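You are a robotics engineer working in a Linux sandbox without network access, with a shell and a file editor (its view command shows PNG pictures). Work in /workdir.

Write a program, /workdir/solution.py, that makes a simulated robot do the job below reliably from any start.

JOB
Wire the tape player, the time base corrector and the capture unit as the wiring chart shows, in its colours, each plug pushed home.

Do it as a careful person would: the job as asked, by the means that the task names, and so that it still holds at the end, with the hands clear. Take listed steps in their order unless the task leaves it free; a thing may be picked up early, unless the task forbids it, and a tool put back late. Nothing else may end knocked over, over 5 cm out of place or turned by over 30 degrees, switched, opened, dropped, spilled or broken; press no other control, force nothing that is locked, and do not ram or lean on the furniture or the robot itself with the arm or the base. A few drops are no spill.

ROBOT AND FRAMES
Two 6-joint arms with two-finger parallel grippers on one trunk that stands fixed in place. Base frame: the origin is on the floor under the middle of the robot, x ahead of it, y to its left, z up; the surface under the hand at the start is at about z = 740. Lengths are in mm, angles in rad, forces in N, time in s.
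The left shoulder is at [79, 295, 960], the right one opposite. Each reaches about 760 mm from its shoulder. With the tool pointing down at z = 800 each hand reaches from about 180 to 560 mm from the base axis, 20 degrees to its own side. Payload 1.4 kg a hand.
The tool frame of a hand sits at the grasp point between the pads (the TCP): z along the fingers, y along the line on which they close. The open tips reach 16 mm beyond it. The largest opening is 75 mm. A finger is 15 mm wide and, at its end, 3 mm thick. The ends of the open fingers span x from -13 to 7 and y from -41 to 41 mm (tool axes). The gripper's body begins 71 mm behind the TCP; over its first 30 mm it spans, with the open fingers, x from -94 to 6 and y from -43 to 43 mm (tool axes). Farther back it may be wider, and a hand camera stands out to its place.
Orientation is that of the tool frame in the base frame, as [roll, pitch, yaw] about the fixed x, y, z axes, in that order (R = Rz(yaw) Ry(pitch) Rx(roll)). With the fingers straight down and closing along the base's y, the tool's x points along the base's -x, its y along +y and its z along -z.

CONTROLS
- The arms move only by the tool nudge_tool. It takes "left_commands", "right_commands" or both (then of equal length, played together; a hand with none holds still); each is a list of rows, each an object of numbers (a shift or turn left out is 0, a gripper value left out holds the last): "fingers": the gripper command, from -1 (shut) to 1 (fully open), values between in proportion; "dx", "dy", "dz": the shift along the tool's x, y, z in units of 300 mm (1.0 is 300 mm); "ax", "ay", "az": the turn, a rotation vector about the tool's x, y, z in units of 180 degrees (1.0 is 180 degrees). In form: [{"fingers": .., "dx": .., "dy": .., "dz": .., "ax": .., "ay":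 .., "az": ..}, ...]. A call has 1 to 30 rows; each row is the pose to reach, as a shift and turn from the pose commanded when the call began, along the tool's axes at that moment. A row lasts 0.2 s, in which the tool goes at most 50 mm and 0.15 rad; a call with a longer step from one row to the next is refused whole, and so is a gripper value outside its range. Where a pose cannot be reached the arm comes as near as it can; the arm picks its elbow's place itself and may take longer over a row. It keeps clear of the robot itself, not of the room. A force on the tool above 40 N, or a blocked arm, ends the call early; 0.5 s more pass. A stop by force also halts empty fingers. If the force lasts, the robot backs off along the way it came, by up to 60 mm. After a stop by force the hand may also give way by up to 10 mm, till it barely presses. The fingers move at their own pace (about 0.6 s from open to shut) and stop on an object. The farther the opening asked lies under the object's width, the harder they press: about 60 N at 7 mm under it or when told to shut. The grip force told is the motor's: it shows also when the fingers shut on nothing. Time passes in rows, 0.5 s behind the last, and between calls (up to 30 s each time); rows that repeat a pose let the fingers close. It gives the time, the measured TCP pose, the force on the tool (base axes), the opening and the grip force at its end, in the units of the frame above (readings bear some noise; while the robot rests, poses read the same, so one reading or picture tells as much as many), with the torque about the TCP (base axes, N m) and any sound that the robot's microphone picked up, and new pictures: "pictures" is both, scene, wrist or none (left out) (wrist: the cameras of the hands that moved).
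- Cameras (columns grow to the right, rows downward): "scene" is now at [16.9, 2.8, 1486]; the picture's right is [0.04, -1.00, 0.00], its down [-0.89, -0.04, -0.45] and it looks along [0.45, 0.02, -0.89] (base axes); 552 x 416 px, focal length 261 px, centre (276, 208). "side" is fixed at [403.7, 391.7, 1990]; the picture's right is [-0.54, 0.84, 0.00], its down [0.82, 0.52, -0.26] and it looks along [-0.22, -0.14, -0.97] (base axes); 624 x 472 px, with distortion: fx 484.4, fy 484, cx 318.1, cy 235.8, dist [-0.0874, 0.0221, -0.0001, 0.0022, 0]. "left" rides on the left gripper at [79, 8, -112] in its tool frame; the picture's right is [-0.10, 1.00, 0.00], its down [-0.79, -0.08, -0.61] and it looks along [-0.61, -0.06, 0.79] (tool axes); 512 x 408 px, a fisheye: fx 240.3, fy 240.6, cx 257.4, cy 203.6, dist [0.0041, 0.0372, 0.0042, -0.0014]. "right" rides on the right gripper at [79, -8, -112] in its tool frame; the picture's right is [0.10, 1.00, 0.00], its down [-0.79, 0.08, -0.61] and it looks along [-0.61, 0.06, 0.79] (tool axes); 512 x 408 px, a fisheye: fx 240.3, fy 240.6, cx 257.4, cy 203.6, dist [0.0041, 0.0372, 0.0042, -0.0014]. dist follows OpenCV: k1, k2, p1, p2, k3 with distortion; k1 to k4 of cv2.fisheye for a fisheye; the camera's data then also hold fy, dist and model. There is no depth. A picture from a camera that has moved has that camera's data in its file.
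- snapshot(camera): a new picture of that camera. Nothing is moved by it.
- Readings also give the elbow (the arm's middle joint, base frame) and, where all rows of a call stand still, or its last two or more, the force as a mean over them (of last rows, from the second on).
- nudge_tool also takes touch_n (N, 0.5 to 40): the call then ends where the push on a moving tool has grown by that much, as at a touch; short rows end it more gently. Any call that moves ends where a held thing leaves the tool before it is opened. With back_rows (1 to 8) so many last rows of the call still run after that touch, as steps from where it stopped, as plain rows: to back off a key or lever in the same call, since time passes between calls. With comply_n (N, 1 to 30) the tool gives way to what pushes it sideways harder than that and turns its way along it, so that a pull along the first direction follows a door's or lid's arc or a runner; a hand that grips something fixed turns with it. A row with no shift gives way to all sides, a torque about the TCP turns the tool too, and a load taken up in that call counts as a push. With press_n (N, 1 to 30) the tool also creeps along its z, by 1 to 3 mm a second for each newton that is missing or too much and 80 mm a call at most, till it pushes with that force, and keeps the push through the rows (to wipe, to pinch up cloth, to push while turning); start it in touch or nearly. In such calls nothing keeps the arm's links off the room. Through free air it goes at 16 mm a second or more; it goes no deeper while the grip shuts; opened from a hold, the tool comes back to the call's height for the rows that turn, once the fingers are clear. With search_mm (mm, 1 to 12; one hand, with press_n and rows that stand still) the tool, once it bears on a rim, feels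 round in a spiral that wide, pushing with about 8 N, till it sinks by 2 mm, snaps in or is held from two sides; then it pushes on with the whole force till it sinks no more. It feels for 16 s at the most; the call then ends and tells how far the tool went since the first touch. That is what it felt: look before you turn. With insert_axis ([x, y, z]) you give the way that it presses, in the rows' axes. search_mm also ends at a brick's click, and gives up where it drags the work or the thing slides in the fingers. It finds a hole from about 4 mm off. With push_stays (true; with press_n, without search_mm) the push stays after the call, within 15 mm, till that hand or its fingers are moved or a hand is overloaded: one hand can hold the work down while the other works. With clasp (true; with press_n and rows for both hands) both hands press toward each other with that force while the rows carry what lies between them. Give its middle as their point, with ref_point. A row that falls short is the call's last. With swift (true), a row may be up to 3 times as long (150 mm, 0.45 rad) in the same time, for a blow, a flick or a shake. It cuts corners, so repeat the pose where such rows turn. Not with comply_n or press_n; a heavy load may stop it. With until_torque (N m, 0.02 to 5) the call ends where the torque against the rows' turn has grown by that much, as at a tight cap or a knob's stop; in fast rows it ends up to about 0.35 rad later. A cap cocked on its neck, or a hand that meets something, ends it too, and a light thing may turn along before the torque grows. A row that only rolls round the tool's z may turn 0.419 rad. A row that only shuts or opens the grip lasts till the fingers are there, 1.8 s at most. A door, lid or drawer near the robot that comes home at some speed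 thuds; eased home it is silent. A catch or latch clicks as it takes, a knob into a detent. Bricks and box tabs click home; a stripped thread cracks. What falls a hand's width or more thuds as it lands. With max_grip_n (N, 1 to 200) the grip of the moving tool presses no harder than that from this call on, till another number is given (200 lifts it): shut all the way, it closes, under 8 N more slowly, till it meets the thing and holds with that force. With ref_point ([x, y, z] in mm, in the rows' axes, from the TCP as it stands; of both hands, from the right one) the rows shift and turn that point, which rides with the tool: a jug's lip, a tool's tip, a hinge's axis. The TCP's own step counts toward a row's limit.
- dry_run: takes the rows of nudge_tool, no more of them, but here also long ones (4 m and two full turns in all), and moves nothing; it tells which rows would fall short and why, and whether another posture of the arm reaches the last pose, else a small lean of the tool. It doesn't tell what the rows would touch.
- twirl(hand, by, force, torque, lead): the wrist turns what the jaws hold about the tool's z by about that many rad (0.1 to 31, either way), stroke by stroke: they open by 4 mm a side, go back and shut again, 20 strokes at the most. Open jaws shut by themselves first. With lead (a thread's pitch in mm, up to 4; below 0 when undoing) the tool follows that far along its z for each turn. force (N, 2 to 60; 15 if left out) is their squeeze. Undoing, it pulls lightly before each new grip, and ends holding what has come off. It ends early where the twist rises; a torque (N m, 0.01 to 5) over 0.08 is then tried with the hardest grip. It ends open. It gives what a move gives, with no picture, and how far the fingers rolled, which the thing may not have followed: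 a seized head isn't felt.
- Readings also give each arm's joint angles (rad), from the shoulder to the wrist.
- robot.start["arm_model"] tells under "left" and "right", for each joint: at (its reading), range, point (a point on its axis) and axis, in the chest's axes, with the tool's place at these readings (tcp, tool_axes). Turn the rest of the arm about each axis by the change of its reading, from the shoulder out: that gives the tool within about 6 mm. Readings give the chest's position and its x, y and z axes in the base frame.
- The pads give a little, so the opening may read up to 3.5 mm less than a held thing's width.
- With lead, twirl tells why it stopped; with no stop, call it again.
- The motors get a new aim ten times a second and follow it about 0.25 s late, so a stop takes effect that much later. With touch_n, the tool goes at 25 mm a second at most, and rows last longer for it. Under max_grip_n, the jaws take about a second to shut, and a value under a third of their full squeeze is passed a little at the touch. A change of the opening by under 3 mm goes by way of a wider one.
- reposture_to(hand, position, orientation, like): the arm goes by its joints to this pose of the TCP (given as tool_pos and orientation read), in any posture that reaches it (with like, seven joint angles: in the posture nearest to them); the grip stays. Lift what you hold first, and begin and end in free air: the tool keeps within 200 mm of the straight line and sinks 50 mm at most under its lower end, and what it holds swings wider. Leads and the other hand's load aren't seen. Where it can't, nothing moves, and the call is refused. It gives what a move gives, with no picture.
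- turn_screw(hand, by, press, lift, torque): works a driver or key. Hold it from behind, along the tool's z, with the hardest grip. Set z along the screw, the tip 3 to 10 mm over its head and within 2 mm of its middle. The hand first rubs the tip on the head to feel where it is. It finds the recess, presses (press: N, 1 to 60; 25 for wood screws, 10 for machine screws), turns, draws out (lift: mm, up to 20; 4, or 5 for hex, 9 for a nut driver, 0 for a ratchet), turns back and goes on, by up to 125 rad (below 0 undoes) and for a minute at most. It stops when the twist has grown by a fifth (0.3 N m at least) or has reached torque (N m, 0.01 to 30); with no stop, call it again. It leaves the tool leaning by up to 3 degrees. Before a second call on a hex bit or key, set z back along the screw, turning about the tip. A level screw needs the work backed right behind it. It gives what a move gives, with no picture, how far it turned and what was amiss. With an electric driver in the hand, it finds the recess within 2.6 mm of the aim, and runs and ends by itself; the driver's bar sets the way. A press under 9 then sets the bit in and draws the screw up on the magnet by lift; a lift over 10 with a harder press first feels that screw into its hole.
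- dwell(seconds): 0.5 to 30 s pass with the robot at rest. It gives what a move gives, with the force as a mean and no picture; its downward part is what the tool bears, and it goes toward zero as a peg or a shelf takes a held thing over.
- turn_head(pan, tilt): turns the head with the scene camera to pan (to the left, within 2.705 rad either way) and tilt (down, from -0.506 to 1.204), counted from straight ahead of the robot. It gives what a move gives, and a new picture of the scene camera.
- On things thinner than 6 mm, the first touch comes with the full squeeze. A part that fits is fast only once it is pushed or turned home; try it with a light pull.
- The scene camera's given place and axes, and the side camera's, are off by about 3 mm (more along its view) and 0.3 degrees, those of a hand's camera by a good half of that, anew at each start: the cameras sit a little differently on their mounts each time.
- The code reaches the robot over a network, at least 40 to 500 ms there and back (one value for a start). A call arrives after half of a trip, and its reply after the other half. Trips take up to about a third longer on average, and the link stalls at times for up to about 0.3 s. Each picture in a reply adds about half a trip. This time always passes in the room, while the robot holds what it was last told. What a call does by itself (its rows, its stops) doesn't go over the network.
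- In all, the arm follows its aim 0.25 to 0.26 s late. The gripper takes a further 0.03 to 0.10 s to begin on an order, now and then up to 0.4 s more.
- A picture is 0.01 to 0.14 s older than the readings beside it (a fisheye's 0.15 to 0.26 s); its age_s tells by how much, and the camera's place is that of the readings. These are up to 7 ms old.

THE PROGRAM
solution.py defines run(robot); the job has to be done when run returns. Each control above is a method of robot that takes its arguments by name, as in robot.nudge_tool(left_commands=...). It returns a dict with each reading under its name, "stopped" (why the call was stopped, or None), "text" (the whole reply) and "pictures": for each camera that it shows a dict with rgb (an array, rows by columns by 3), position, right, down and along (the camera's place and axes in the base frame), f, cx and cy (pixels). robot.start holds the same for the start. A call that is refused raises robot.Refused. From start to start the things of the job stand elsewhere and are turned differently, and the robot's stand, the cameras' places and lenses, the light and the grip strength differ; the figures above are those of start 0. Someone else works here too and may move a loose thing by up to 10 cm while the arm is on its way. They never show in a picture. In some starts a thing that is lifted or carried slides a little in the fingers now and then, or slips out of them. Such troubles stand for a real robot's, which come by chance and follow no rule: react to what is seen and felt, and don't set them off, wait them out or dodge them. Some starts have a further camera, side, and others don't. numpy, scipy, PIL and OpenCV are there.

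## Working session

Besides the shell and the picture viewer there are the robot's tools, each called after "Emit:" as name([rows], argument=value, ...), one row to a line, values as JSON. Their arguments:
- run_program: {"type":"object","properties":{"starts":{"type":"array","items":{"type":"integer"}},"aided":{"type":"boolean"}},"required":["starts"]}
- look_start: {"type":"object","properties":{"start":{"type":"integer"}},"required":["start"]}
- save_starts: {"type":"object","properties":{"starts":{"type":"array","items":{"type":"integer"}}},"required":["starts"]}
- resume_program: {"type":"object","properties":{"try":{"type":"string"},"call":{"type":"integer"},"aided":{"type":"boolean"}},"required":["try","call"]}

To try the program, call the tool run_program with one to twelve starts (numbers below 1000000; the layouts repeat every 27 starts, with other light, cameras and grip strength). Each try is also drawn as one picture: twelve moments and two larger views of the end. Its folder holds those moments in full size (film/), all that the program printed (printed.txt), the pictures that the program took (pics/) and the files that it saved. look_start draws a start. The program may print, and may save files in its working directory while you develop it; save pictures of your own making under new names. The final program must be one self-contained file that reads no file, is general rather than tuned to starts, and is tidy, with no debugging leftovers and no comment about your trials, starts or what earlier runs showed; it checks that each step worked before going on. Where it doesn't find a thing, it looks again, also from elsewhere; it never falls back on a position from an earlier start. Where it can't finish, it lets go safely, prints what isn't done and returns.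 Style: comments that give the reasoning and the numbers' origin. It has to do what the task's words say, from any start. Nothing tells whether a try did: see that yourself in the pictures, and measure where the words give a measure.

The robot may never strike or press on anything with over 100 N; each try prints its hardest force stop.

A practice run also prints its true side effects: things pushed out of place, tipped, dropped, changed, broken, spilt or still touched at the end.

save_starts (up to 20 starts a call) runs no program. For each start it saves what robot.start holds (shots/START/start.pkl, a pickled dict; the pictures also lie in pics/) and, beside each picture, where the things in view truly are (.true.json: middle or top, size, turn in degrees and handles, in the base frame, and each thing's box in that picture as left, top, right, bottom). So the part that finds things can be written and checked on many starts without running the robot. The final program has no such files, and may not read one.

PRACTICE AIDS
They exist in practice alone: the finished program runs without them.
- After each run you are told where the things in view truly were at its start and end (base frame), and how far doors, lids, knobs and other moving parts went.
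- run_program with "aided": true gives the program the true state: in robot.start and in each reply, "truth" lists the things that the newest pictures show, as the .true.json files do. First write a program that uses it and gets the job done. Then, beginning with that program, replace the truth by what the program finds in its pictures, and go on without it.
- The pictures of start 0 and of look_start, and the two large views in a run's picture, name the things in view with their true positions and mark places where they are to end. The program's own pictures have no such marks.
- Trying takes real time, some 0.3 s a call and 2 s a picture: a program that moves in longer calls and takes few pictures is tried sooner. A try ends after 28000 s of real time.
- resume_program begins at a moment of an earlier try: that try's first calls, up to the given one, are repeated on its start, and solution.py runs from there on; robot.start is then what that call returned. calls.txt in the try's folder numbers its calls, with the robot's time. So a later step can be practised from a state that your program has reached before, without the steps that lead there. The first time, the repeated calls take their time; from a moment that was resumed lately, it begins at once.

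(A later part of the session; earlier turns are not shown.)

```bash
cd /workdir; sed -n 420,900p solution.py
```

```text
        return pixels, (by_point @ moves).reshape(-1, len(self.cov))

    def state(self):
        return np.concatenate([self.place] + [arm.cal for arm in self.arms])

    def set_state(self, state):
        self.place = state[:3].copy()
        for arm in self.arms:
            arm.cal = state[self.columns(arm)]

    def absorb(self, view, marks, pixels, noise, prior):
        """Iterated, outlier-proof update from the prior state. Gives the new covariance and the misses."""
        info = np.linalg.inv(self.cov)
        for k in range(12):
            expected, jac = self.jacobian(view, marks)
            miss = np.linalg.norm(pixels - expected, axis=1)
            scale = max(2.0 * noise.min(), 40 * 0.4 ** k)  # tighten slowly, so that a poor start recovers
            weight = np.repeat(1 / noise ** 2 / (1 + (miss / scale) ** 2) ** 2, 2)
            hessian = info + (jac.T * weight) @ jac
            pull = (jac.T * weight) @ (pixels - expected).ravel() + info @ (prior - self.state())
            self.set_state(self.state() + np.linalg.solve(hessian, pull))
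            view.place()
        return np.linalg.inv(hessian), miss

    def match_marks(self, view, radius):
        """Rings and labels found within radius (mm) of their expected places: marks, pixels, noise."""
        step, seen = (0.5 if radius <= 5 else 1.0), []
        for socket, s in enumerate(SOCKET_S):
            for label in (False, True):
                if socket in self.plugged and not label:
                    continue
                z = SOCKET_Z + LABEL_RISE * label
                ray = self.point(s, 0, z) - view.eye
                facing = unit(ray) @ self.inward
                mm_per_pixel = np.linalg.norm(ray) / view.focal[0] / max(facing, 1e-3)
                if mm_per_pixel > 3.5 or facing < 0.35:
                    continue
                template = mark_picture(socket, label, step, np.hypot(0.7 * mm_per_pixel, 1.2 * label + 0.3))
                half = np.array(template.shape[1::-1]) // 2
                ds, dz = np.meshgrid(*[np.arange(-n, n + 1) * step for n in half + int(radius / step)])
                flat = view.sample(view.rgb, self.point(s + ds, 0, z - dz)).astype(np.float32)
                if label:
                    flat = cv2.GaussianBlur(flat, (0, 0), 1.3 / step)
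                score, (a, b) = best_match(flat, template)
                ds, dz = np.meshgrid(*[np.linspace(-n, n, 9) * step for n in half])
                outline = self.point(s + a * step + ds, 0, z - b * step - dz)
                if score > 0.72 and view.sample(view.free, outline).min() > 0.5:
                    seen.append((s, z, *view.pixels(outline[4, 4]), 0.5 if label else 0.25))
        seen = np.array(seen).reshape(-1, 5)
        return seen[:, :2], seen[:, 2:4], seen[:, 4]

    def fix(self, view, search=False):
        """Learns from a picture; gives the number of landmarks that agree."""
        arm, drift = view.arm, self.columns(view.arm)[DRIFT]
        # The drifting part of the offsets is forgotten over some 0.4 rad of travel.
        keep, arm.travel = 0.95 * np.exp(-arm.travel / 0.4), 0.0
        arm.cal[DRIFT] *= keep
        self.cov[drift] *= keep
        self.cov[:, drift] *= keep
        self.cov[drift, drift] += (1 - keep ** 2) * ARM_SPREAD[DRIFT] ** 2
        view.place()
        prior, radii = self.state(), (8, 3)
        if search:
            rings = search_rings(view)
            if not rings:
                return 0
            marks = np.array([(SOCKET_S[i], SOCKET_Z) for i in rings])
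            self.absorb(view, marks, np.array(list(rings.values())), np.ones(len(marks)), prior)
        else:
            _, jac = self.jacobian(view, np.array([[self.local(view.tcp)[0], SOCKET_Z]]))
            if np.trace(jac @ self.cov @ jac.T) > 3.0 ** 2:
                radii = (18, 8, 3)
        for radius in radii:
            marks, pixels, noise = self.match_marks(view, radius)
            if len(marks) < 3:
                break
            cov, miss = self.absorb(view, marks, pixels, noise, prior)
        else:
            good = int((miss < 3 * noise).sum())
            if good >= max(3, 0.6 * len(marks)):
                self.cov = cov
                return good
        self.set_state(prior)
        view.place()
        return 0


# ---------------------------------------------------------------- plugs

# Measured in close pictures, in mm along a plug from the joint of boot and body.
BODY_RADIUS, BODY_END, COLLAR_END, BOOT_END = 7.0, 23.0, 28.0, -10.3
PINS = {"white": (29.0, 3.1), "red": (29.0, 3.1), "yellow": (9.5, 2.8)}  # length and radius
LYING_Z = TABLE_Z + BODY_RADIUS
# Colours relative to the grey table's.
PLUG_RGB = {"white": (1.4, 1.38, 1.33), "red": (1.1, 0.42, 0.36), "yellow": (1.3, 1.08, 0.45)}
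BOOT_RGB, METAL_RGB = (0.3, 0.3, 0.3), (0.8, 0.78, 0.75)
# Template scores: a plug in plain view gets 0.8 to 0.95; crossing cables and socket rings get up to 0.76.
SURE, DOUBTFUL = 0.77, 0.68


class Plug:
    """A plug's colour, the place of its joint, and its axis toward the pin."""

    def __init__(self, colour, joint, axis, score=0.0):
        self.colour, self.joint, self.axis, self.score = colour, np.array(joint, float), unit(np.array(axis)), score
        self.length = COLLAR_END + PINS[colour][0]

    def at(self, along):
        return self.joint + np.multiply.outer(along, self.axis)

    @property
    def middle(self):
        return self.at(BODY_END / 2)

    @property
    def tip(self):
        return self.at(self.length)

    @property
    def heading(self):
        return heading_of(self.axis)

    @property
    def pitch(self):
        return float(np.arcsin(self.axis[2]))

    def moved(self, shift, turn):
        """A copy shifted, and turned about its body's middle."""
        axis = rot(turn) @ self.axis
        return Plug(self.colour, self.middle + shift - axis * BODY_END / 2, axis, self.score)

    def relative_to(self, p, R):
        """The same plug in the axes of a tool at this pose."""
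        return Plug(self.colour, (self.joint - p) @ R, self.axis @ R)

    def carried_to(self, p, R):
        """The inverse of relative_to()."""
        return Plug(self.colour, p + R @ self.joint, R @ self.axis)

    def parts(self):
        """Cylinders from the cable to the tip: material, from, to, radius. The body's back is a disc of its own."""
        pin = PINS[self.colour][1]
        return [(0, BOOT_END - 6, BOOT_END, 2.0), (1, BOOT_END, -5, 3.15), (1, -5, 0, 3.85), (2, 0, 0, BODY_RADIUS),
                (3, 0, BODY_END, BODY_RADIUS), (4, BODY_END, COLLAR_END, 6.6),
                (5, COLLAR_END, self.length - 2.5, pin), (5, self.length - 2.5, self.length - 0.7, 0.7 * pin)]

    def cover(self, eye, rays, blur):
        """For each ray, how much it shows of each material, and its offset from the axis."""
        cos = rays @ self.axis
        sin = np.sqrt(np.maximum(1 - cos ** 2, 1e-4))
        start = eye - self.joint
        across = rays @ np.cross(start, self.axis) / sin
        reach = (cos * (start @ self.axis) - rays @ start) / sin ** 2
        along = start @ self.axis + reach * cos
        soft = 0.6 * blur * np.clip(reach, 50, 900)
        shown = np.zeros((6, len(rays)))
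        for material, a, b, radius in self.parts()[::1 if start @ self.axis > 0 else -1]:  # far to near
            # A slanting ray runs some way along the axis while it is inside the cylinder.
            run = np.sqrt(np.maximum(radius ** 2 - across ** 2, 0)) * np.abs(cos) / sin
            inside = (expit((radius - np.abs(across)) / soft) * expit((along + run - a) * sin / soft)
                      * expit((b - along + run) * sin / soft))
            shown *= 1 - inside
            shown[material] += inside
        return shown, across



def plug_template(colour):
    """Sample points (along, across, toward the camera) and the colours expected there."""
    body, table = PLUG_RGB[colour], (0.95, 0.95, 0.95)
    groups = [((-7, -5.5, -4, -2.5), (-1.5, -0.5, 0.5, 1.5), 3, BOOT_RGB),
              ((3, 7, 12, 17, 21), (-4, -1.5, 1.5, 4), 6, body),
              ((-17, -15, -13), (0,), 2, np.add(body, table) / 2),
              ((26, 28, 31, 34), (-1, 1), 3, METAL_RGB),
              ((-8, -5), (-9, 9), 0, table),
              ((3, 9, 15, 21, 27), (-10.5, 10.5), 0, table),
              ((34, 38), (-6.5, 6.5), 0, table)]
    points = [(a, w, lift) for along, across, lift, _ in groups for a in along for w in across]
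    colours = [rgb for along, across, _, rgb in groups for _ in range(len(along) * len(across))]
    return np.array(points, float), np.array(colours)


def template_scores(view, joints, axes):
    """How well each colour of plug fits at each pose: correlation of the sampled colours, by colour."""
    points, _ = plug_template("red")
    across = unit(np.cross(axes, view.eye - joints))
    world = joints[:, None] + points @ np.stack([axes, across, np.cross(across, axes)], 1)
    samples = np.concatenate([view.sample(view.smooth, part) for part in np.array_split(world, len(world) // 9999 + 1)])
    free = samples[..., 3]
    table = np.median(samples[:, points[:, 2] == 0, :3], axis=1, keepdims=True) + 5
    seen = samples[..., :3] / table

    def features(rgb):
        # Brightness is soft-clipped, so that one very dark or bright sample cannot carry the score.
        grey = rgb.mean(-1, keepdims=True)
        light = np.tanh(2 * (grey - 1))
        return np.concatenate([0.6 * (light - light.mean(-2, keepdims=True)), rgb - grey], -1).reshape(*rgb.shape[:-2], -1)

    seen, scores = features(seen), {}
    size = np.linalg.norm(seen, axis=1)
    for colour in PLUG_RGB:
        wanted = features(plug_template(colour)[1])
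        # Faint patterns count less; so does a plug that the fingers hide.
        scores[colour] = seen @ unit(wanted) / np.hypot(size, 0.15 * np.linalg.norm(wanted)) * (free.mean(1) > 0.8)
    return scores


def find_plugs(view, where, height=LYING_Z):
    """Plugs that lie at this height, best first. where(points) tells the places that count."""
    grey = view.smooth[..., :3].mean(2)
    found = []
    for size in (1.0, 2.5):  # a boot is 5 to 15 pixels wide
        spot = cv2.GaussianBlur(grey, (0, 0), size) / (cv2.GaussianBlur(grey, (0, 0), 3 * size) + 5)
        dark = (spot < 0.88) & (spot == cv2.erode(spot, np.ones((5, 5)))) & (view.free > 0)
        found.append(np.argwhere(dark)[:, ::-1])
    boots = view.at_height(np.concatenate(found), height + 2) - 2 * UP
    boots = boots[where(boots) & (np.linalg.norm(boots - view.eye, axis=1) < 520)]
    if not len(boots):
        return []
    headings = direction(np.radians(np.arange(0, 360, 10)))
    axes = np.tile(headings, (len(boots), 1))
    joints = np.repeat(boots, len(headings), 0) + 4.5 * axes
    rough = [Plug(colour, joints[i], axes[i], scores[i]) for colour, scores in template_scores(view, joints, axes).items()
             for i in np.nonzero(scores > 0.42)[0]]
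    steps = np.array(np.meshgrid([-2.5, -1.2, 0, 1.2, 2.5], [-2, -1, 0, 1, 2], [-0.1, -0.05, 0, 0.05, 0.1])).reshape(3, -1)
    plugs = []
    for plug in distinct(rough, 6)[:30]:
        axes = direction(plug.heading + steps[2])
        joints = plug.middle + (steps[0, :, None] - BODY_END / 2) * axes + steps[1, :, None] * np.cross(UP, axes)
        plugs += [Plug(colour, joints[scores.argmax()], axes[scores.argmax()], scores.max())
                  for colour, scores in template_scores(view, joints, axes).items()]
    return [plug for plug in distinct(plugs, 12) if plug.score > 0.55]


def distinct(plugs, gap):
    """The best of each group of plugs that claim the same place."""
    kept = []
    for plug in sorted(plugs, key=lambda p: -p.score):
        if all(min(np.linalg.norm(plug.middle - other.middle), np.linalg.norm(plug.at(-5) - other.at(-5)) + 3) > gap
               for other in kept):
            kept.append(plug)
    return kept


def misfit(plug, patch, blur):
    """Renders a plug into a patch of a picture, and gives what that leaves unexplained.

    The colours of the parts and of the ground are fitted, so the light doesn't matter.
    """
    view, rays, rgb, ground = patch
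    shown, across = plug.cover(view.eye, rays, blur / view.focal[0])
    side = np.clip(across / BODY_RADIUS, -1, 1)
    plastic = shown[0] + 0.72 * shown[2] + shown[3]  # the back is in shade
    shading = [shown[0], shown[2], shown[3] * side, shown[3] * side ** 2, shown[4] * side]
    basis = np.vstack([plastic, shown[[1, 4, 5]], (1 - shown.sum(0)) * ground, shading]).T
    ridge = np.diag([1e-3] * (basis.shape[1] - 5) + [0.1 * len(rays)] * 2 + [0.01 * len(rays)] * 3)
    colours = np.linalg.solve(basis.T @ basis + ridge, basis.T @ rgb)
    return np.vstack([np.sqrt(ridge) @ colours, basis @ colours - rgb]).ravel() / 0.25


def fit_plug(view, plug, free_shifts, free_turns):
    """Refines a plug in a picture. free_shifts and free_turns are the ways it may move, each as long as its expected error."""
    shifts, turns = np.reshape(free_shifts, (-1, 3)), np.reshape(free_turns, (-1, 3))

    def posed(x):
        return plug.moved(x[:len(shifts)] @ shifts, x[len(shifts):] @ turns)

    x = np.zeros(len(shifts) + len(turns))
    for blur, margin in ((2.0, 5), (1.0, 3), (0.8, 3)):
        patch = view.patch(posed(x), margin)
        for _ in range(4 if patch else 0):
            miss, *nudged = [np.r_[y, misfit(posed(y), patch, blur)] for y in [x, *(x + 0.01 * np.eye(len(x)))]]
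            jac = (np.array(nudged) - miss).T / 0.01
            x = x - np.linalg.solve(jac.T @ jac, jac.T @ miss)
    return posed(x)


def fit_lying(view, plug):
    return fit_plug(view, plug, [[3, 0, 0], [0, 3, 0]], [0.1 * UP])


def fit_pitch(view, plug):
    """A lying plug with its pitch, as seen from behind and above. Its stiff cable tips it by up to 12 degrees."""
    def pitched(pitch, lift=0.0):
        return Plug(plug.colour, plug.joint + lift * across_sight, direction(plug.heading, pitch), plug.score)

    across_sight = unit(np.cross(np.cross(plug.axis, UP), plug.joint - view.eye))
    patch = view.patch(pitched(0.25), 5)
    trials = [pitched(*trial) for trial in product(np.radians(np.arange(-14, 23, 2)), (-2, -1, 0, 1, 2))]
    best = min(trials, key=lambda trial: np.linalg.norm(misfit(trial, patch, 1.0))) if patch else plug
    # Nose down, it rests on its collar.
    height = LYING_Z + COLLAR_END * max(-best.axis[2], 0)
    return fit_lying(view, best.moved(view.at_height(view.pixels(best.joint), height) - best.joint, 0 * UP))


def triangulate(high, low, plug):
    """Refines a lying plug by a second picture from lower down. Also gives how far (mm) the two disagree."""
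    first = plug
    for _ in range(2):
        fits = [fit_lying(view, plug) for view in (high, low)]
        # Each fit slides along its line of sight if the assumed height changes.
        slopes = [(fit.middle - view.eye) / (fit.middle[2] - view.eye[2]) for fit, view in zip(fits, (high, low))]
        closing, gap = slopes[0] - slopes[1], fits[1].middle - fits[0].middle
        rise = closing @ gap / (closing @ closing)
        plug = fits[1].moved(rise * slopes[1], wrap(fits[0].heading - fits[1].heading) * UP)
    # Each line of sight is good to some 1.5 mm, and the table gives the height to 1.7 mm; hence
    # a weighted mean of both, unless the plug clearly rests on something higher.
    shift, side = first.middle - plug.middle, unit(np.cross(plug.axis, UP))
    spread = 1.5 / np.linalg.norm(closing)
    share = min(spread ** 2 / (spread ** 2 + 1.7 ** 2), 1.75 * spread / (abs(shift[2]) + 1e-6))
    return plug.moved(share * (shift - (shift @ side) * side), 0 * UP), np.linalg.norm(gap - rise * closing)


# ---------------------------------------------------------------- room for the hand

PLATE_X, PLATE_Z = 162.0, 860.0  # front and top of the plate that carries the arms, as dry_run reports them
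CHART = (-900, -125, -400, 185, 1005)  # the chart stands left of the row; a box as in clearance(), with 20 mm to spare
TABLE_FRONT, TABLE_RIGHT = 255.0, 730.0  # the table's edges: in front of the row, and along it


def hand_outline(opening, held=None):
    """Points on the hand, and on the plug in it, in tool axes."""
    h = opening / 2
    # Cross-sections (z, from x, to x, half width) of gripper, camera and wrist, from the pictures.
    solids = [[(-101, -94, 30, 45), (-71, -94, 6, 45), (-50, -68, 6, min(h + 25, 45)), (-23, -40, 6, h + 14),
               (-5, -27, 6, h + 6), (16, -13, 7, h + 3)],
              [(-135, 60, 100, 22), (-106, 60, 100, 22)],
              [(-260, -85, 5, 45), (-101, -85, 5, 45)]]
    points = [] if held is None else list(held.at(np.linspace(BOOT_END, held.length, 5)))
    for sections in map(np.array, solids):
        for z in np.linspace(sections[0, 0], sections[-1, 0], 11):
            x0, x1, half = (np.interp(z, sections[:, 0], column) for column in sections.T[1:])
            points += product(np.linspace(x0, x1, 5), (-half, 0, half), [z])
    return np.array(points)


def clearance(row, p, R, outline):
    """Least distance (mm) of the outline from the robot's plate, the chart, the units and the plugs in them."""
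    points = p + outline @ R.T
    s, out, z = row.local(points)
    boxes = [CHART] + [(s0, s1, -UNIT_DEPTH, 0, TABLE_Z + height) for s0, s1, height, _, _ in UNITS]
    boxes += [(SOCKET_S[i] - 8, SOCKET_S[i] + 8, 0, 55, SOCKET_Z + 8) for i in row.plugged]
    gaps = [np.max([s0 - s, s - s1, back - out, out - front, z - top], 0) for s0, s1, back, front, top in boxes]
    return min(np.min(gaps), np.maximum(points[:, 0] - PLATE_X, z - PLATE_Z).min())


def on_open_table(row, points):
    """Which of these places are table that a loose plug can lie on."""
    s, out, _ = row.local(points)
    beside = (s < UNITS[0][0] - 8) | (s > UNITS[-1][1] + 8)
    return (((out > 4) | beside & (out > -UNIT_DEPTH)) & (out < TABLE_FRONT + 15) & (s < TABLE_RIGHT)
            & ((s > CHART[1] - 15) | (out > CHART[3] - 15)) & (s > CHART[1] - 120) & (points[..., 0] > PLATE_X))


class Clutter:
    """A map of where pictures show cables or plugs on the table."""

    STEP, CORNER = 2.0, np.array([200.0, -400.0])

    def __init__(self, view):
        y, x = np.meshgrid(np.arange(400) * self.STEP + self.CORNER[1], np.arange(200) * self.STEP + self.CORNER[0])
        self.places = np.stack([x, y, np.full_like(x, TABLE_Z + 2)], -1)
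        self.map, self.seen_from = np.full_like(x, 0.12), np.full_like(x, np.inf)  # unseen counts as one cable's worth
        self.add(view)

    def add(self, view):
        """Takes over what this picture shows from nearer than those before."""
        top = view.sample(view.rgb, self.places)
        contrast = np.abs(np.log((top + 10.0) / (cv2.medianBlur(top, 21) + 10.0))).max(2)
        distance = np.linalg.norm(self.places - view.eye, axis=2)
        better = (view.sample(view.free, self.places) > 0.9) & (distance < self.seen_from)
        self.map[better], self.seen_from[better] = np.clip(contrast / 0.1 - 0.8, 0, 1)[better], distance[better]

    def around(self, plug):
        """How much of the table is covered where the plug would lie and the fingers would land."""
        along, across = np.meshgrid(np.arange(-14, plug.length, 2.0), np.arange(-22, 23, 2.0))
        places = plug.at(along) + across[..., None] * np.cross(UP, plug.axis)
        i, j = np.clip((places[..., :2] - self.CORNER) / self.STEP, 0, np.array(self.map.shape) - 1).astype(int).T
        return self.map[i, j].mean()


# ---------------------------------------------------------------- choosing a grasp

# A plug is put in with the fingers this far from upright. Steeper, and the gripper's
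# front would meet the panel; flatter, and the camera would come near the table.
PLUG_TILT = np.radians(35)
OPENING = 28.0
# Places along a plug (mm) for the pads. Only held at the body's rear can it be plugged in, for
# the collar must stand out beyond the fingertips. The others serve where something is in the way.
REAR, MIDDLE, FRONT, BOOT, PIN = 7.5, 11.5, 22.0, -12.0, 44.0


class Grasp(namedtuple("Grasp", "arm turn tilt lean along room", defaults=[6.0])):
    """A way to take a plug: the hand's heading less the plug's, its tilt and lean, the place held, and mm to spare."""

    @property
    def settled(self):
        """The grasp once the pads have turned the plug parallel to them and the hand is upright again."""
        return Grasp(self.arm, round(self.turn / np.pi) * np.pi, self.tilt, 0.0, self.along)

    @property
    def risk(self):
        """0 for a plain grasp on the body; about 1 for each thing that makes grasps fail now and then."""
        return 4 * abs(self.lean) + (6 - self.room) / 8 + 0.5 * (not 0 < self.along < BODY_END)

    def pose(self, plug, opening=OPENING):
        """The tool's pose with the pads on the plug and a fingertip at the level of its underside."""
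        R = hand_axes(plug.heading + self.turn, self.tilt, self.lean)
        drop = 5.5 * abs(R[2, 0]) + (opening / 2 + 3) * abs(R[2, 1])  # of the lowest corner, below the tip's middle
        return plug.at(self.along) - R @ [1, 0, 16 - (BODY_RADIUS - 0.5 - drop) / -R[2, 2]], R


# Where a plug is to go: its socket, the clutter on the way, the place that its cable comes from and how far it reaches.
Errand = namedtuple("Errand", "socket clutter source reach")


def hoisting_pose(arm, place, length):
    """The hand's pose that has a lead of this length hanging 40 mm clear over a place; None if that is out of reach.

    The arm only gets so high with the fingers slanting upward, and then the cable leaves them straight down.
    """
    p = np.r_[place[:2], TABLE_Z + length + 40]
    for tilt in np.radians([120, 135, 105, 90]):
        R = hand_axes(heading_of(p - arm.base), tilt)
        if arm.reaches(p, R, 0.03):
            return p, R
    return None


class Planner:
    """Chooses how to take a plug, and where to put it down if no hand can plug it in from there.

    The last joint turns only 118 degrees either way, and the long leads cross from one
    arm's reach to the other's; so many plugs have to be laid down once on their way.
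    """

    def __init__(self, rig):
        self.row, self.arms = rig.row, list(rig.arms.values())
        self.outline = hand_outline(OPENING)
        self.known_leans = {}  # kept, so that a plan still holds when the calibration has changed a little

    def allows(self, grasp, plug, margin=0.1):
        """Whether the hand can come down on the plug with this much joint margin (rad)."""
        p, R = grasp.pose(plug)
        return (all(clearance(self.row, p + rise * UP, R, self.outline) > grasp.room for rise in (0, 40, 80))
                and grasp.arm.reaches(p, R, margin) and grasp.arm.reaches(p + 90 * UP, R, 0.0))

    def leans(self, socket):
        """For each arm that reaches the socket, the least lean with which it does; the best arm first."""
        found = self.known_leans.setdefault(socket, {})
        if not found:
            places = self.row.point(SOCKET_S[socket], np.array([15, 90]), SOCKET_Z + 11)
            for lean, arm in product(np.radians([0, 12, 24]), sorted(self.arms, key=lambda a: -a.sign * places[0, 1])):
                R = hand_axes(self.row.heading, PLUG_TILT, -arm.sign * lean)
                if arm not in found and all(arm.reaches(place, R, 0.15) for place in places):
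                    found[arm] = -arm.sign * lean
        return found

    def direct(self, plug, arms, turns=(0, -6, 6, -12, 12)):
        """A grasp after which one of these arms can put the plug in, or None."""
        grasps = (Grasp(arm, turn, PLUG_TILT, 0.0, REAR) for turn in np.radians(turns) for arm in arms)
        return next((grasp for grasp in grasps if self.allows(grasp, plug)), None)

    def any_grasps(self, plug, along, room, arms, flips):
        """The ways to take the plug at this place along it, the plainest first."""
        grasps = []
        for lean, turn in ((0, 0), (0, -12), (0, 12), (0, -25), (0, 25), *product((10, -10, 18, -18), (0, -20, 20))):
            for tilt, flip, arm in product((15, -8, 35), flips, arms):
                grasp = Grasp(arm, *np.radians([flip + turn, tilt, lean]), along, room)
                if all(other.settled != grasp.settled for other in grasps) and self.allows(grasp, plug):
                    grasps.append(grasp)
        return grasps

    def resting_place(self, colour, grasps, errand):
        """One of the grasps, and a free place where it can lay the plug for a direct grasp; or None."""
        goal, arms, spots = self.row.point(SOCKET_S[errand.socket], 120), list(self.leans(errand.socket)), []
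        for out, y, turn in product((85, 105, 130, 155), np.arange(-325, 326, 25), np.radians([0, -35, 35, -65, 65])):
            joint = self.row.point(self.row.local([0, y, 0])[0], out, LYING_Z)
            spot = Plug(colour, joint, direction(self.row.heading + turn))
            # Once let go, the plug swings most of the way into line with its stiff cable.
            swing = np.clip(wrap(heading_of(joint - errand.source) - self.row.heading), -1.5, 1.5) - turn
```

```bash
cd /workdir; sed -n 900,1350p solution.py
```

```text
            swing = np.clip(wrap(heading_of(joint - errand.source) - self.row.heading), -1.5, 1.5) - turn
            span = np.linalg.norm(joint - errand.source)
            if span < errand.reach and abs(swing) < 1.7:
                cost = 12 * errand.clutter.around(spot) + np.linalg.norm(joint - goal) / 300 + 0.4 * abs(swing)
                slack = max(0.55 * errand.reach - span, 0)  # it would form a loop that falls over the table's edge
                spots.append((cost + (abs(out - 120) + slack) / 150, spot, swing))
        least, best = np.inf, None
        for cost, spot, swing in sorted(spots, key=lambda s: s[0]):
            if cost + min(grasp.risk for grasp in grasps) > least:
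                break
            grasp = next((grasp for grasp in grasps if self.allows(grasp.settled, spot)), None)
            if grasp:
                cost += grasp.risk + 0.8 * sum(not self.direct(spot.moved(0, part * swing * UP), arms, (0,)) for part in (0, 0.8))
                if cost < least:
                    least, best = cost, (grasp, spot)
        return best

    def plan(self, plug, errand, failures, rooms, hoister=None):
        """A grasp and the place to lay the plug down (None: plug it in); or None if it can't be taken.

        After failures at this plug, such as a cable lying across it, other places along it are tried.
        An arm that is to hoist the lead must have the cable behind its fingers, or it would fall over them.
        """
        arms, flips = ([hoister], [0]) if hoister else (self.arms, [0, 180])
        grasp = self.direct(plug, [arm for arm in self.leans(errand.socket) if arm in arms]) if failures < 1 else None
        if grasp:
            return grasp, None
        for room, along in product(rooms, np.roll([MIDDLE, BOOT, PIN if plug.length > PIN else FRONT], -failures)):
            grasps = self.any_grasps(plug, along, room, arms, flips)
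            plan = grasps and self.resting_place(plug.colour, grasps, errand)
            if plan:
                return plan
        return None


# ---------------------------------------------------------------- moving and looking

ROW_STEP, ROW_TURN = 30.0, 0.10  # per row; friction take-up is added, and the limits are 50 mm and 0.15 rad


class Rig:
    """The robot with both arms calibrated against the row of units."""

    def __init__(self, robot):
        self.robot = robot
        self.arms = {side: Arm(robot.start, side) for side in SIDES}
        self.row = Row(self.arms.values())
        self.heard = ""  # every sound so far

    def send(self, arm, aims, fingers=None, touching=False, **options):
        """Plays joint-angle commands as rows, and keeps track of where the command stands."""
        p0, R0 = arm.chain(arm.aim)[:2]
        rows = []
        for aim in aims:
            p, R = arm.chain(aim)[:2]
            values = np.r_[R0.T @ (p - p0) / 300, rotvec(R0.T @ R) / np.pi]
            rows.append(dict(zip(("dx", "dy", "dz", "ax", "ay", "az"), values.tolist())))
        if fingers is not None:
            rows[0]["fingers"] = float(np.clip(fingers / 37.5 - 1, -1, 1))
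        reply = self.robot.nudge_tool(**{arm.side + "_commands": rows}, **options)
        self.heard += str(reply.get("heard", ""))
        before = arm.q
        for each in self.arms.values():
            each.read(reply)
        went = arm.q - before
        arm.sense = np.where(np.abs(went) > 0.003, np.sign(went), arm.sense)
        arm.aim = arm.q if reply["stopped"] else aims[-1]
        slack = arm.aim - arm.q
        if not touching and not reply["stopped"]:
            # In free air a joint that moved trails its command by its friction. What it trails more or less
            # corrects both that figure and the reckoned command, which goes astray over long ways.
            moved = (np.abs(went) > 0.005) & (np.abs(slack) > 0.3 * arm.lag)
            arm.sense = np.where(moved, np.sign(slack), arm.sense)
            surprise = moved * (slack - arm.lag * arm.sense)
            far = np.abs(went).max() > 0.1
            if not far:
                arm.lag = np.clip(arm.lag + 0.1 * surprise * arm.sense, 0.7 * FRICTION, 1.4 * FRICTION)
            arm.aim = arm.q + np.clip(slack - (0.7 if far else 0.4) * surprise, -1.4 * arm.lag, 1.4 * arm.lag)
        return reply

    def aims_along(self, arm, path):
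        """Commands that lead the joints along a path of angles in spite of their friction."""
        aims, slack, last, mark = [arm.aim], arm.aim - arm.q, arm.q, arm.q
        for q in path:
            way = np.where(np.abs(q - mark) > 0.003, np.sign(q - mark), 0)
            mark = np.where(way, q, mark)
            taken_up = np.where(way, arm.lag * way, slack)  # a joint that turns round first crosses its dead band
            for goal in ([last + taken_up] if np.abs(taken_up - slack).max() > 0.012 else []) + [q + taken_up]:
                aims += self.steps(arm, aims[-1], goal)
            slack, last = taken_up, q
        return aims[1:]

    def path_to(self, arm, poses, step=ROW_STEP):
        """Joint angles along straight lines through the poses, and the worst miss."""
        (p0, R0), q, path, worst = arm.pose(), arm.q, [], 0.0
        for p1, R1 in poses:
            turn = rotvec(R1 @ R0.T)
            count = int(max(np.linalg.norm(p1 - p0) / step, np.linalg.norm(turn) / ROW_TURN)) + 1
            for t in np.arange(1, count + 1) / count:
                q, miss = arm.solve(p0 + t * (p1 - p0), rot(t * turn) @ R0, q)
                path.append(q)
                worst = max(worst, miss)
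            p0, R0 = p1, R1
        return path, worst

    def follow(self, arm, path, fingers=None, **options):
        """Moves along a path of joint angles; gives the last reply."""
        while True:
            for count in range(14, 0, -1):  # as much of it as fits into one call
                aims = self.aims_along(arm, path[:count])[:28]
                if len(aims) < 28:
                    break
            path = path[count:]
            reply = self.send(arm, aims + aims[-1:] * min(3, 30 - len(aims)), fingers, **options)  # and come to rest
            if reply["stopped"] or not path:
                return reply

    def move(self, arm, *poses, fingers=None, within=None, step=ROW_STEP, **options):
        """Moves through poses (position, axes); with within (mm), corrects until it is that near."""
        reply = self.follow(arm, self.path_to(arm, poses, step)[0], fingers, **options)
        p, R = poses[-1]
        for _ in range(5 if within else 0):
            at, axes = arm.pose()
            miss = max(np.linalg.norm(at - p), 60 * np.linalg.norm(rotvec(axes @ R.T)))
            if reply["stopped"] or arm.loaded or miss < within:
                break
            reply = self.follow(arm, [arm.solve(p, R)[0]], **options)
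        return reply

    def travel(self, arm, p, R, fingers=None, held=None, high=False):
        """Goes up, across and down to a pose, by the lowest way that keeps clear; gives whether it got there.

        A lead is a springy loop. Carried low, it sweeps other leads before it, even off the table.
        Carried high, it trails behind; so that is the way while its other end is loose.
        """
        p0, R0 = arm.pose()
        outline = hand_outline(max(arm.width, fingers or 0), held)
        ends = np.array([stance_of(R0), stance_of(R)])
        for stance, at in zip(ends, (p0, p)):  # the hand must turn the way that its last joint can
            bearing = heading_of(at - arm.base)
            stance[0] = bearing + wrap(stance[0] - bearing)
        best = None
        for height, detour in product((950, 1030, 900, 850) if high else (810, 860, 910, 1030), (False, True)):
            first, last = (np.r_[at[:2], max(at[2], height)] for at in (p0, p))
            if high:  # trail the loose end well clear of the panels
                last -= max(130 - self.row.local(p)[1], 0) * self.row.inward
            middle = (first + last) / 2
            if detour:  # through the free strip between the robot and the row
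                middle[:2] = 340, 0.6 * middle[1]
            path, miss = self.path_to(arm, [(first, R0), (middle, hand_axes(*ends.mean(0))), (last, R), (p, R)])
            aloft = [pose for pose in map(arm.pose, path) if pose[0][2] > height - 15]
            room = min([clearance(self.row, *pose, outline) for pose in aloft], default=0)
            jump = np.abs(np.diff([arm.q] + path, axis=0)).max()  # large where the arm would have to flip over
            merit = min(room, 15) - max(miss - 15, 0) / 3 - 100 * max(jump - 0.4, 0)
            if best is None or merit > best[0] + 3:
                best = merit, path
            if merit > 12:
                break
        return not self.follow(arm, best[1], fingers)["stopped"]

    def push(self, arm, stages, at):
        """Leads the tool through stages (position, axes, force in N) while it bears on something at the point at.

        The joints are springs, the wrist's so soft that 10 N would pitch the hand by 13 degrees.
        So each is wound up by just the torque it will have to bear, and by its friction.
        """
        q, way, aims = arm.q, np.zeros(6), [arm.aim]
        for p, R, force in stages:
            last, q = q, arm.solve(p, R, q)[0]
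            if np.abs(q - last).max() > 5e-4:
                way = np.clip((q - last) / (0.3 * np.abs(q - last).max()), -1, 1)
            _, _, axes, points = arm.real_chain(q)
            torque = np.cross(axes, at - points) @ force / 1000
            aims += self.steps(arm, aims[-1], q + arm.lag * way + torque / STIFFNESS)
        return self.send(arm, (aims[1:] + aims[-1:] * 2)[:30], touching=True)

    def relax(self, arm):
        """Takes all strain off the arm where it stands."""
        self.send(arm, self.steps(arm, arm.aim, arm.q) + [arm.q], touching=True)

    @staticmethod
    def steps(arm, start, goal):
        """Commands from start to goal, each within a row's limits of the one before."""
        count = 1
        while True:
            aims = np.linspace(start, goal, count + 1)
            poses = [arm.chain(aim)[:2] for aim in aims]
            worst = max(max(np.linalg.norm(p1 - p0) / 47, np.linalg.norm(rotvec(R0.T @ R1)) / 0.14)
                        for (p0, R0), (p1, R1) in zip(poses, poses[1:]))
            if worst <= 1:
                return list(aims[1:])
            count = int(count * worst) + 1

    def grip(self, arm, opening, **options):
        """Sets the fingers (mm) and waits for them."""
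        return self.send(arm, [arm.aim] * 3, opening, touching=True, **options)

    def look(self, arm, calibrate=True, search=False):
        """A picture from the hand at rest; whatever it shows of the row improves the calibration."""
        view = View(self.robot.snapshot(camera=arm.side)["pictures"][arm.side], arm)
        view.marks = self.row.fix(view, search) if calibrate else 0
        return view


# ---------------------------------------------------------------- taking, laying down, plugging in

BODY_GRIP = (10.0, 15.5)  # the 14 mm body reads 12.5 between the soft pads; with a cable beside it, 16 or more
EMPTY_GRIP = 1.5
GENTLE_GRIP = 10  # N
SEATED = 29.0  # from the panel to the joint of a plug that is home


def holds(arm):
    return arm.width > EMPTY_GRIP


def holds_body(arm):
    return BODY_GRIP[0] < arm.width < BODY_GRIP[1]


def plugs_near(view, plug, radius):
    return find_plugs(view, lambda points: np.linalg.norm((points - plug.middle)[:, :2], axis=1) < radius)


def refit_held(view, held):
    """The plug in the hand, measured anew across the line of sight; only a touch can tell how far off it is."""
    plug = held.carried_to(view.tcp, view.tool)
    side = view.tool[:, 1]
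    lift = unit(np.cross(plug.middle - view.eye, side))
    # It may have slid, so first seek the black boot amid the body, which is bright in red light whatever its colour.
    shifts = np.arange(-14, 15)
    boot = [plug.at(along) + across * side for along, across in product((-5, -3, -1), (-1.5, 0, 1.5))]
    top = np.cross(side, plug.axis) * np.sign(np.cross(side, plug.axis)[2])
    body = [plug.joint + 5.5 * way for way in (side, -side, top, unit(top + side), unit(top - side))]
    boot, body = (view.sample(view.smooth, points + shifts[:, None, None] * lift)[..., 0] for points in (boot, body))
    contrast = np.log(np.sort(body, 1)[:, 1] + 10) - np.log(boot.mean(1) + 10)
    plug = plug.moved(shifts[np.argmax(contrast - 0.01 * np.abs(shifts))] * lift, 0 * UP)
    return fit_plug(view, plug, [1.5 * side, 2 * lift], []).relative_to(view.tcp, view.tool)


class Hands:
    """Moves single plugs."""

    def __init__(self, rig, planner):
        self.rig, self.row, self.planner = rig, rig.row, planner

    def let_go(self, arm, opening=26.0):
        """Takes the strain off the arm, opens the fingers a little and lifts them clear."""
        self.rig.relax(arm)
        self.rig.grip(arm, opening)
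        p, R = arm.pose()
        self.rig.move(arm, (p + 25 * UP, R), (p + 60 * UP - 10 * self.row.inward, R), step=12)

    def close(self, arm, fits):
        """Shuts the fingers gently, and firmly only if they fit what they should hold.

        The full squeeze would shoot out a plug that is caught askew or together with a cable.
        """
        for force in (GENTLE_GRIP, 200):
            self.rig.grip(arm, 0, max_grip_n=force)
            if not fits(arm):
                return False
            self.rig.relax(arm)
        return True

    def touch_down(self, arm, p, R):
        """Comes down to a pose on the table, the last 6 mm slowly."""
        self.rig.move(arm, (p + 6 * UP, R), within=2.5, step=8, touching=True)
        for depth in (0, 4, 8):  # a far-stretched arm may stick short of the table
            if not arm.loaded and (depth == 0 or arm.pose()[0][2] > p[2] + 5 and arm.force[2] < 5):
                self.rig.move(arm, (p - depth * UP, R), step=2, touching=True)
        self.rig.relax(arm)  # the fingertips are to slide over the table, not to press on it

    def pick(self, plug, grasp):
        """Takes a plug from the table.

        Gives the outcome ("held", "gone" or "failed") and the plug's pose in the hand.
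        Unless it is held, the fingers are open and clear.
        """
        rig, arm = self.rig, grasp.arm
        p, R = grasp.pose(plug)
        if not rig.travel(arm, p + 95 * UP, R, fingers=OPENING):
            return "failed", None
        high = rig.look(arm)
        seen = [other for other in plugs_near(high, plug, 55) if other.score > DOUBTFUL]
        same = [other for other in seen if other.colour == plug.colour and other.axis @ plug.axis > 0.8 and other.score > SURE]
        if not same:
            return "gone", None
        nearest = min(same, key=lambda other: np.linalg.norm(other.middle - plug.middle))
        planned, plug = plug, fit_pitch(high, fit_lying(high, nearest))
        # As far as there is room, follow the plug's heading as seen now, and its pitch, which the pads keep.
        pitch = np.clip(plug.pitch, -0.17, 0.17) * (grasp.along == REAR)
        ways = product((0.0, min(grasp.room, 0) - 4), (0, wrap(planned.heading - plug.heading)), (pitch, pitch / 2, 0))
        grasps = (grasp._replace(room=room, turn=grasp.turn + turn, tilt=grasp.tilt + tilt) for room, turn, tilt in ways)
        grasp = next((grasp for grasp in grasps if self.planner.allows(grasp, plug, 0.03)), None)
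        if grasp is None:
            return "gone" if np.linalg.norm(plug.middle - planned.middle) > 15 else "failed", None
        # Beside another plug, open only so far that the finger enters the groove between the two.
        # A leaning hand opens little, or its upper finger would stay above the plug.
        spacing = min([np.linalg.norm(other.middle - plug.middle) for other in seen if other is not nearest], default=99)
        opening = 22.0 if grasp.lean else float(np.clip(2 * spacing - 20, 21, OPENING))
        p, R = grasp.pose(plug, opening)
        rig.move(arm, (p + 24 * UP, R), fingers=opening, within=2.5)
        plug, disagreement = triangulate(high, rig.look(arm, calibrate=False), plug)
        if disagreement > 5 or not -10 < plug.joint[2] - LYING_Z < 25:  # it has been moved meanwhile
            rig.move(arm, (p + 60 * UP, R))
            return "gone", None
        p, R = grasp.pose(plug, opening)
        self.touch_down(arm, p - 3 * UP, R)  # the arm is soft: aimed too low, it only rests lightly on the table
        if not self.close(arm, holds_body if grasp.along == REAR else lambda arm: EMPTY_GRIP < arm.width < BODY_GRIP[1]):
            self.let_go(arm, opening)
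            return "failed", None
        # Closing has centred the plug between the pads and set it parallel to them.
        held = plug.relative_to(*arm.pose())
        axis = unit(held.axis * [1, 0, 1])
        held = Plug(held.colour, held.at(grasp.along) * [1, 0, 1] - axis * grasp.along, axis)
        if grasp.along == REAR:
            held = refit_held(rig.look(arm, calibrate=False), held)
        self.lift_off(arm, held)
        return "held", held

    def lift_off(self, arm, held):
        """Lifts the plug backward, so that its pin slips from under any cable instead of hooking it."""
        p, R = arm.pose()
        for way in (45, 25):
            back = p + 28 * UP - way * (R @ held.axis) * [1, 1, 0]
            if clearance(self.row, back, R, hand_outline(14, held)) > 8 and arm.reaches(back, R, 0.03):
                self.rig.move(arm, (p + 10 * UP, R), (back, R), step=10)
                break

    def hoist(self, arm, held, top, axes):
        """Lifts a whole lead by the plug in the hand, and lowers it till its other plug leans on the table.

        That frees it from under other leads, and lands the loose plug well away from the table's edge.
        """
        p, R = arm.pose()
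        top = top + 55 * (axes @ held.axis) * [1, 1, 0]  # the cable runs on for some 55 mm before it hangs straight
        self.rig.move(arm, (np.r_[p[:2], 980], R), (top, axes))
        self.rig.move(arm, (top - 75 * UP, axes), step=2.8)  # slowly: a swinging plug then touches down in mid-swing

    def lay_down(self, grasp, held, spot, high):
        """Carries the plug to a place on the table and leaves it there. Gives where it should be."""
        rig, arm = self.rig, grasp.arm
        R = hand_axes(spot.heading + grasp.settled.turn, grasp.tilt)
        p = spot.middle - R @ held.middle
        p[2] = max(p[2], TABLE_Z - (hand_outline(14) @ R.T)[:, 2].min() - 1)
        if rig.travel(arm, p + 30 * UP, R, held=held, high=high) and holds(arm):
            rig.look(arm)
            self.touch_down(arm, p, R)
        plug = held.carried_to(*arm.pose())
        self.put_away(arm)
        return plug

    def put_away(self, arm):
        """Lowers what the hand may still hold to the table, out in front of the row, and lets go."""
        p, R = arm.pose()
        if holds(arm) and p[2] > TABLE_Z + 28:
            s, out, _ = self.row.local(p)
            self.rig.relax(arm)
            self.rig.move(arm, *[(self.row.point(s, max(out, 115), z), R) for z in (p[2], TABLE_Z + 20)], step=12, touching=True)
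        self.let_go(arm)

    def finish(self, arm, outcome):
        """Lets go of a plug that is in its socket, and lays down one that isn't."""
        if outcome in ("home", "partly"):
            self.let_go(arm)
        else:
            self.put_away(arm)
        return outcome

    def plug_in(self, arm, held, socket, high):
        """Puts the held plug into a socket and lets go; gives the outcome of the Insertion."""
        return self.finish(arm, Insertion(self.rig, arm, held, socket, self.planner.leans(socket)[arm]).run(high))

    def take_plugged(self, arm, socket, short):
        """Takes hold of a plug that sticks in a socket, short (mm) of its seat; gives its Insertion, or None."""
        rig, lean = self.rig, self.planner.leans(socket)[arm]
        plug = Plug(SOCKETS[socket][1], self.row.point(SOCKET_S[socket], SEATED + short), self.row.inward)
        R = hand_axes(self.row.heading, PLUG_TILT, lean)
        p = plug.at(REAR - 2) - R @ [1, 0, 10]
        if rig.travel(arm, p + 45 * UP, R, fingers=OPENING):
            rig.look(arm)
            rig.move(arm, (p + 20 * UP, R), within=2.5)
            rig.move(arm, (p, R), within=2.5, step=8)
            if self.close(arm, holds_body):
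                return Insertion(rig, arm, plug.relative_to(*arm.pose()), socket, lean)
        return None

    def push_home(self, arm, socket, short):
        """Pushes on a plug that sticks short (mm) of its seat; failing that, puts it in anew."""
        insertion, outcome = self.take_plugged(arm, socket, short), "partly"
        if insertion and insertion.drive():
            outcome = "home"
        elif insertion and insertion.withdraw():
            outcome = insertion.run(high=False)
        return self.finish(arm, outcome)

    def unplug(self, arm, socket):
        """Pulls a plug out; gives its pose in the hand, or None if it stays where it is."""
        insertion = self.take_plugged(arm, socket, 0)
        if insertion and insertion.withdraw():
            self.rig.move(arm, insertion.pose(0, max(insertion.tip()[1], 30), 5))
            return insertion.held
        self.let_go(arm)
        return None


class Insertion:
    """Puts the plug in one hand into one socket.

    The joints stick and slip, so the tip lands some 2 mm from its aim, and the hole
    takes it only from about 1.5 mm off. Rubbing it round a small spiral closes that gap.
    """

    # Where to centre the spiral (mm to the right and up), try after try.
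    AIMS = [(0, 0), (0, -3.5), (0, 3.5), (3.5, -1), (-3.5, -1), (0, -7), (0, 7)]
    # Under a push the links bend, so that the tip is read this much deeper and higher than it is (mm/N).
    FLEX_IN, FLEX_UP = 0.3, 0.18

    def __init__(self, rig, arm, held, socket, lean):
        self.rig, self.row, self.arm, self.held, self.socket, self.lean = rig, rig.row, arm, held, socket, lean
        self.snaps = rig.heard.count("snap")

    @property
    def snapped(self):
        """Whether the plug has been heard to snap into its seat."""
        return self.rig.heard.count("snap") > self.snaps

    @property
    def astray(self):
        """Whether the tip has left the socket's ring, or the arm is too far stretched to be steered."""
        right, _, up = self.tip()
        return abs(right) > 14 or abs(up) > 25 or self.arm.q[2] < STRETCHED

    def pose(self, right, gap, up):
        """The tool's pose that has the plug square to the panel and its tip so far from the socket's mouth."""
        R = hand_axes(self.row.heading, PLUG_TILT, self.lean)
        R = rot(np.cross(R @ self.held.axis, self.row.inward)) @ R
        return self.row.point(SOCKET_S[self.socket] + right, gap, SOCKET_Z + up) - R @ self.held.tip, R

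    def tip(self):
        """The inverse of pose(), for the arm as it stands."""
        place = self.row.local(self.held.carried_to(*self.arm.pose()).tip)
        return np.array(place) - [SOCKET_S[self.socket], 0, SOCKET_Z]

    def true_gap(self):
        return self.tip()[1] - self.FLEX_IN * self.arm.force @ self.row.inward

    def push(self, stages):
        """Leads the tip through stages (place, force)."""
        stages = [(*self.pose(*place), force) for place, force in stages]
```

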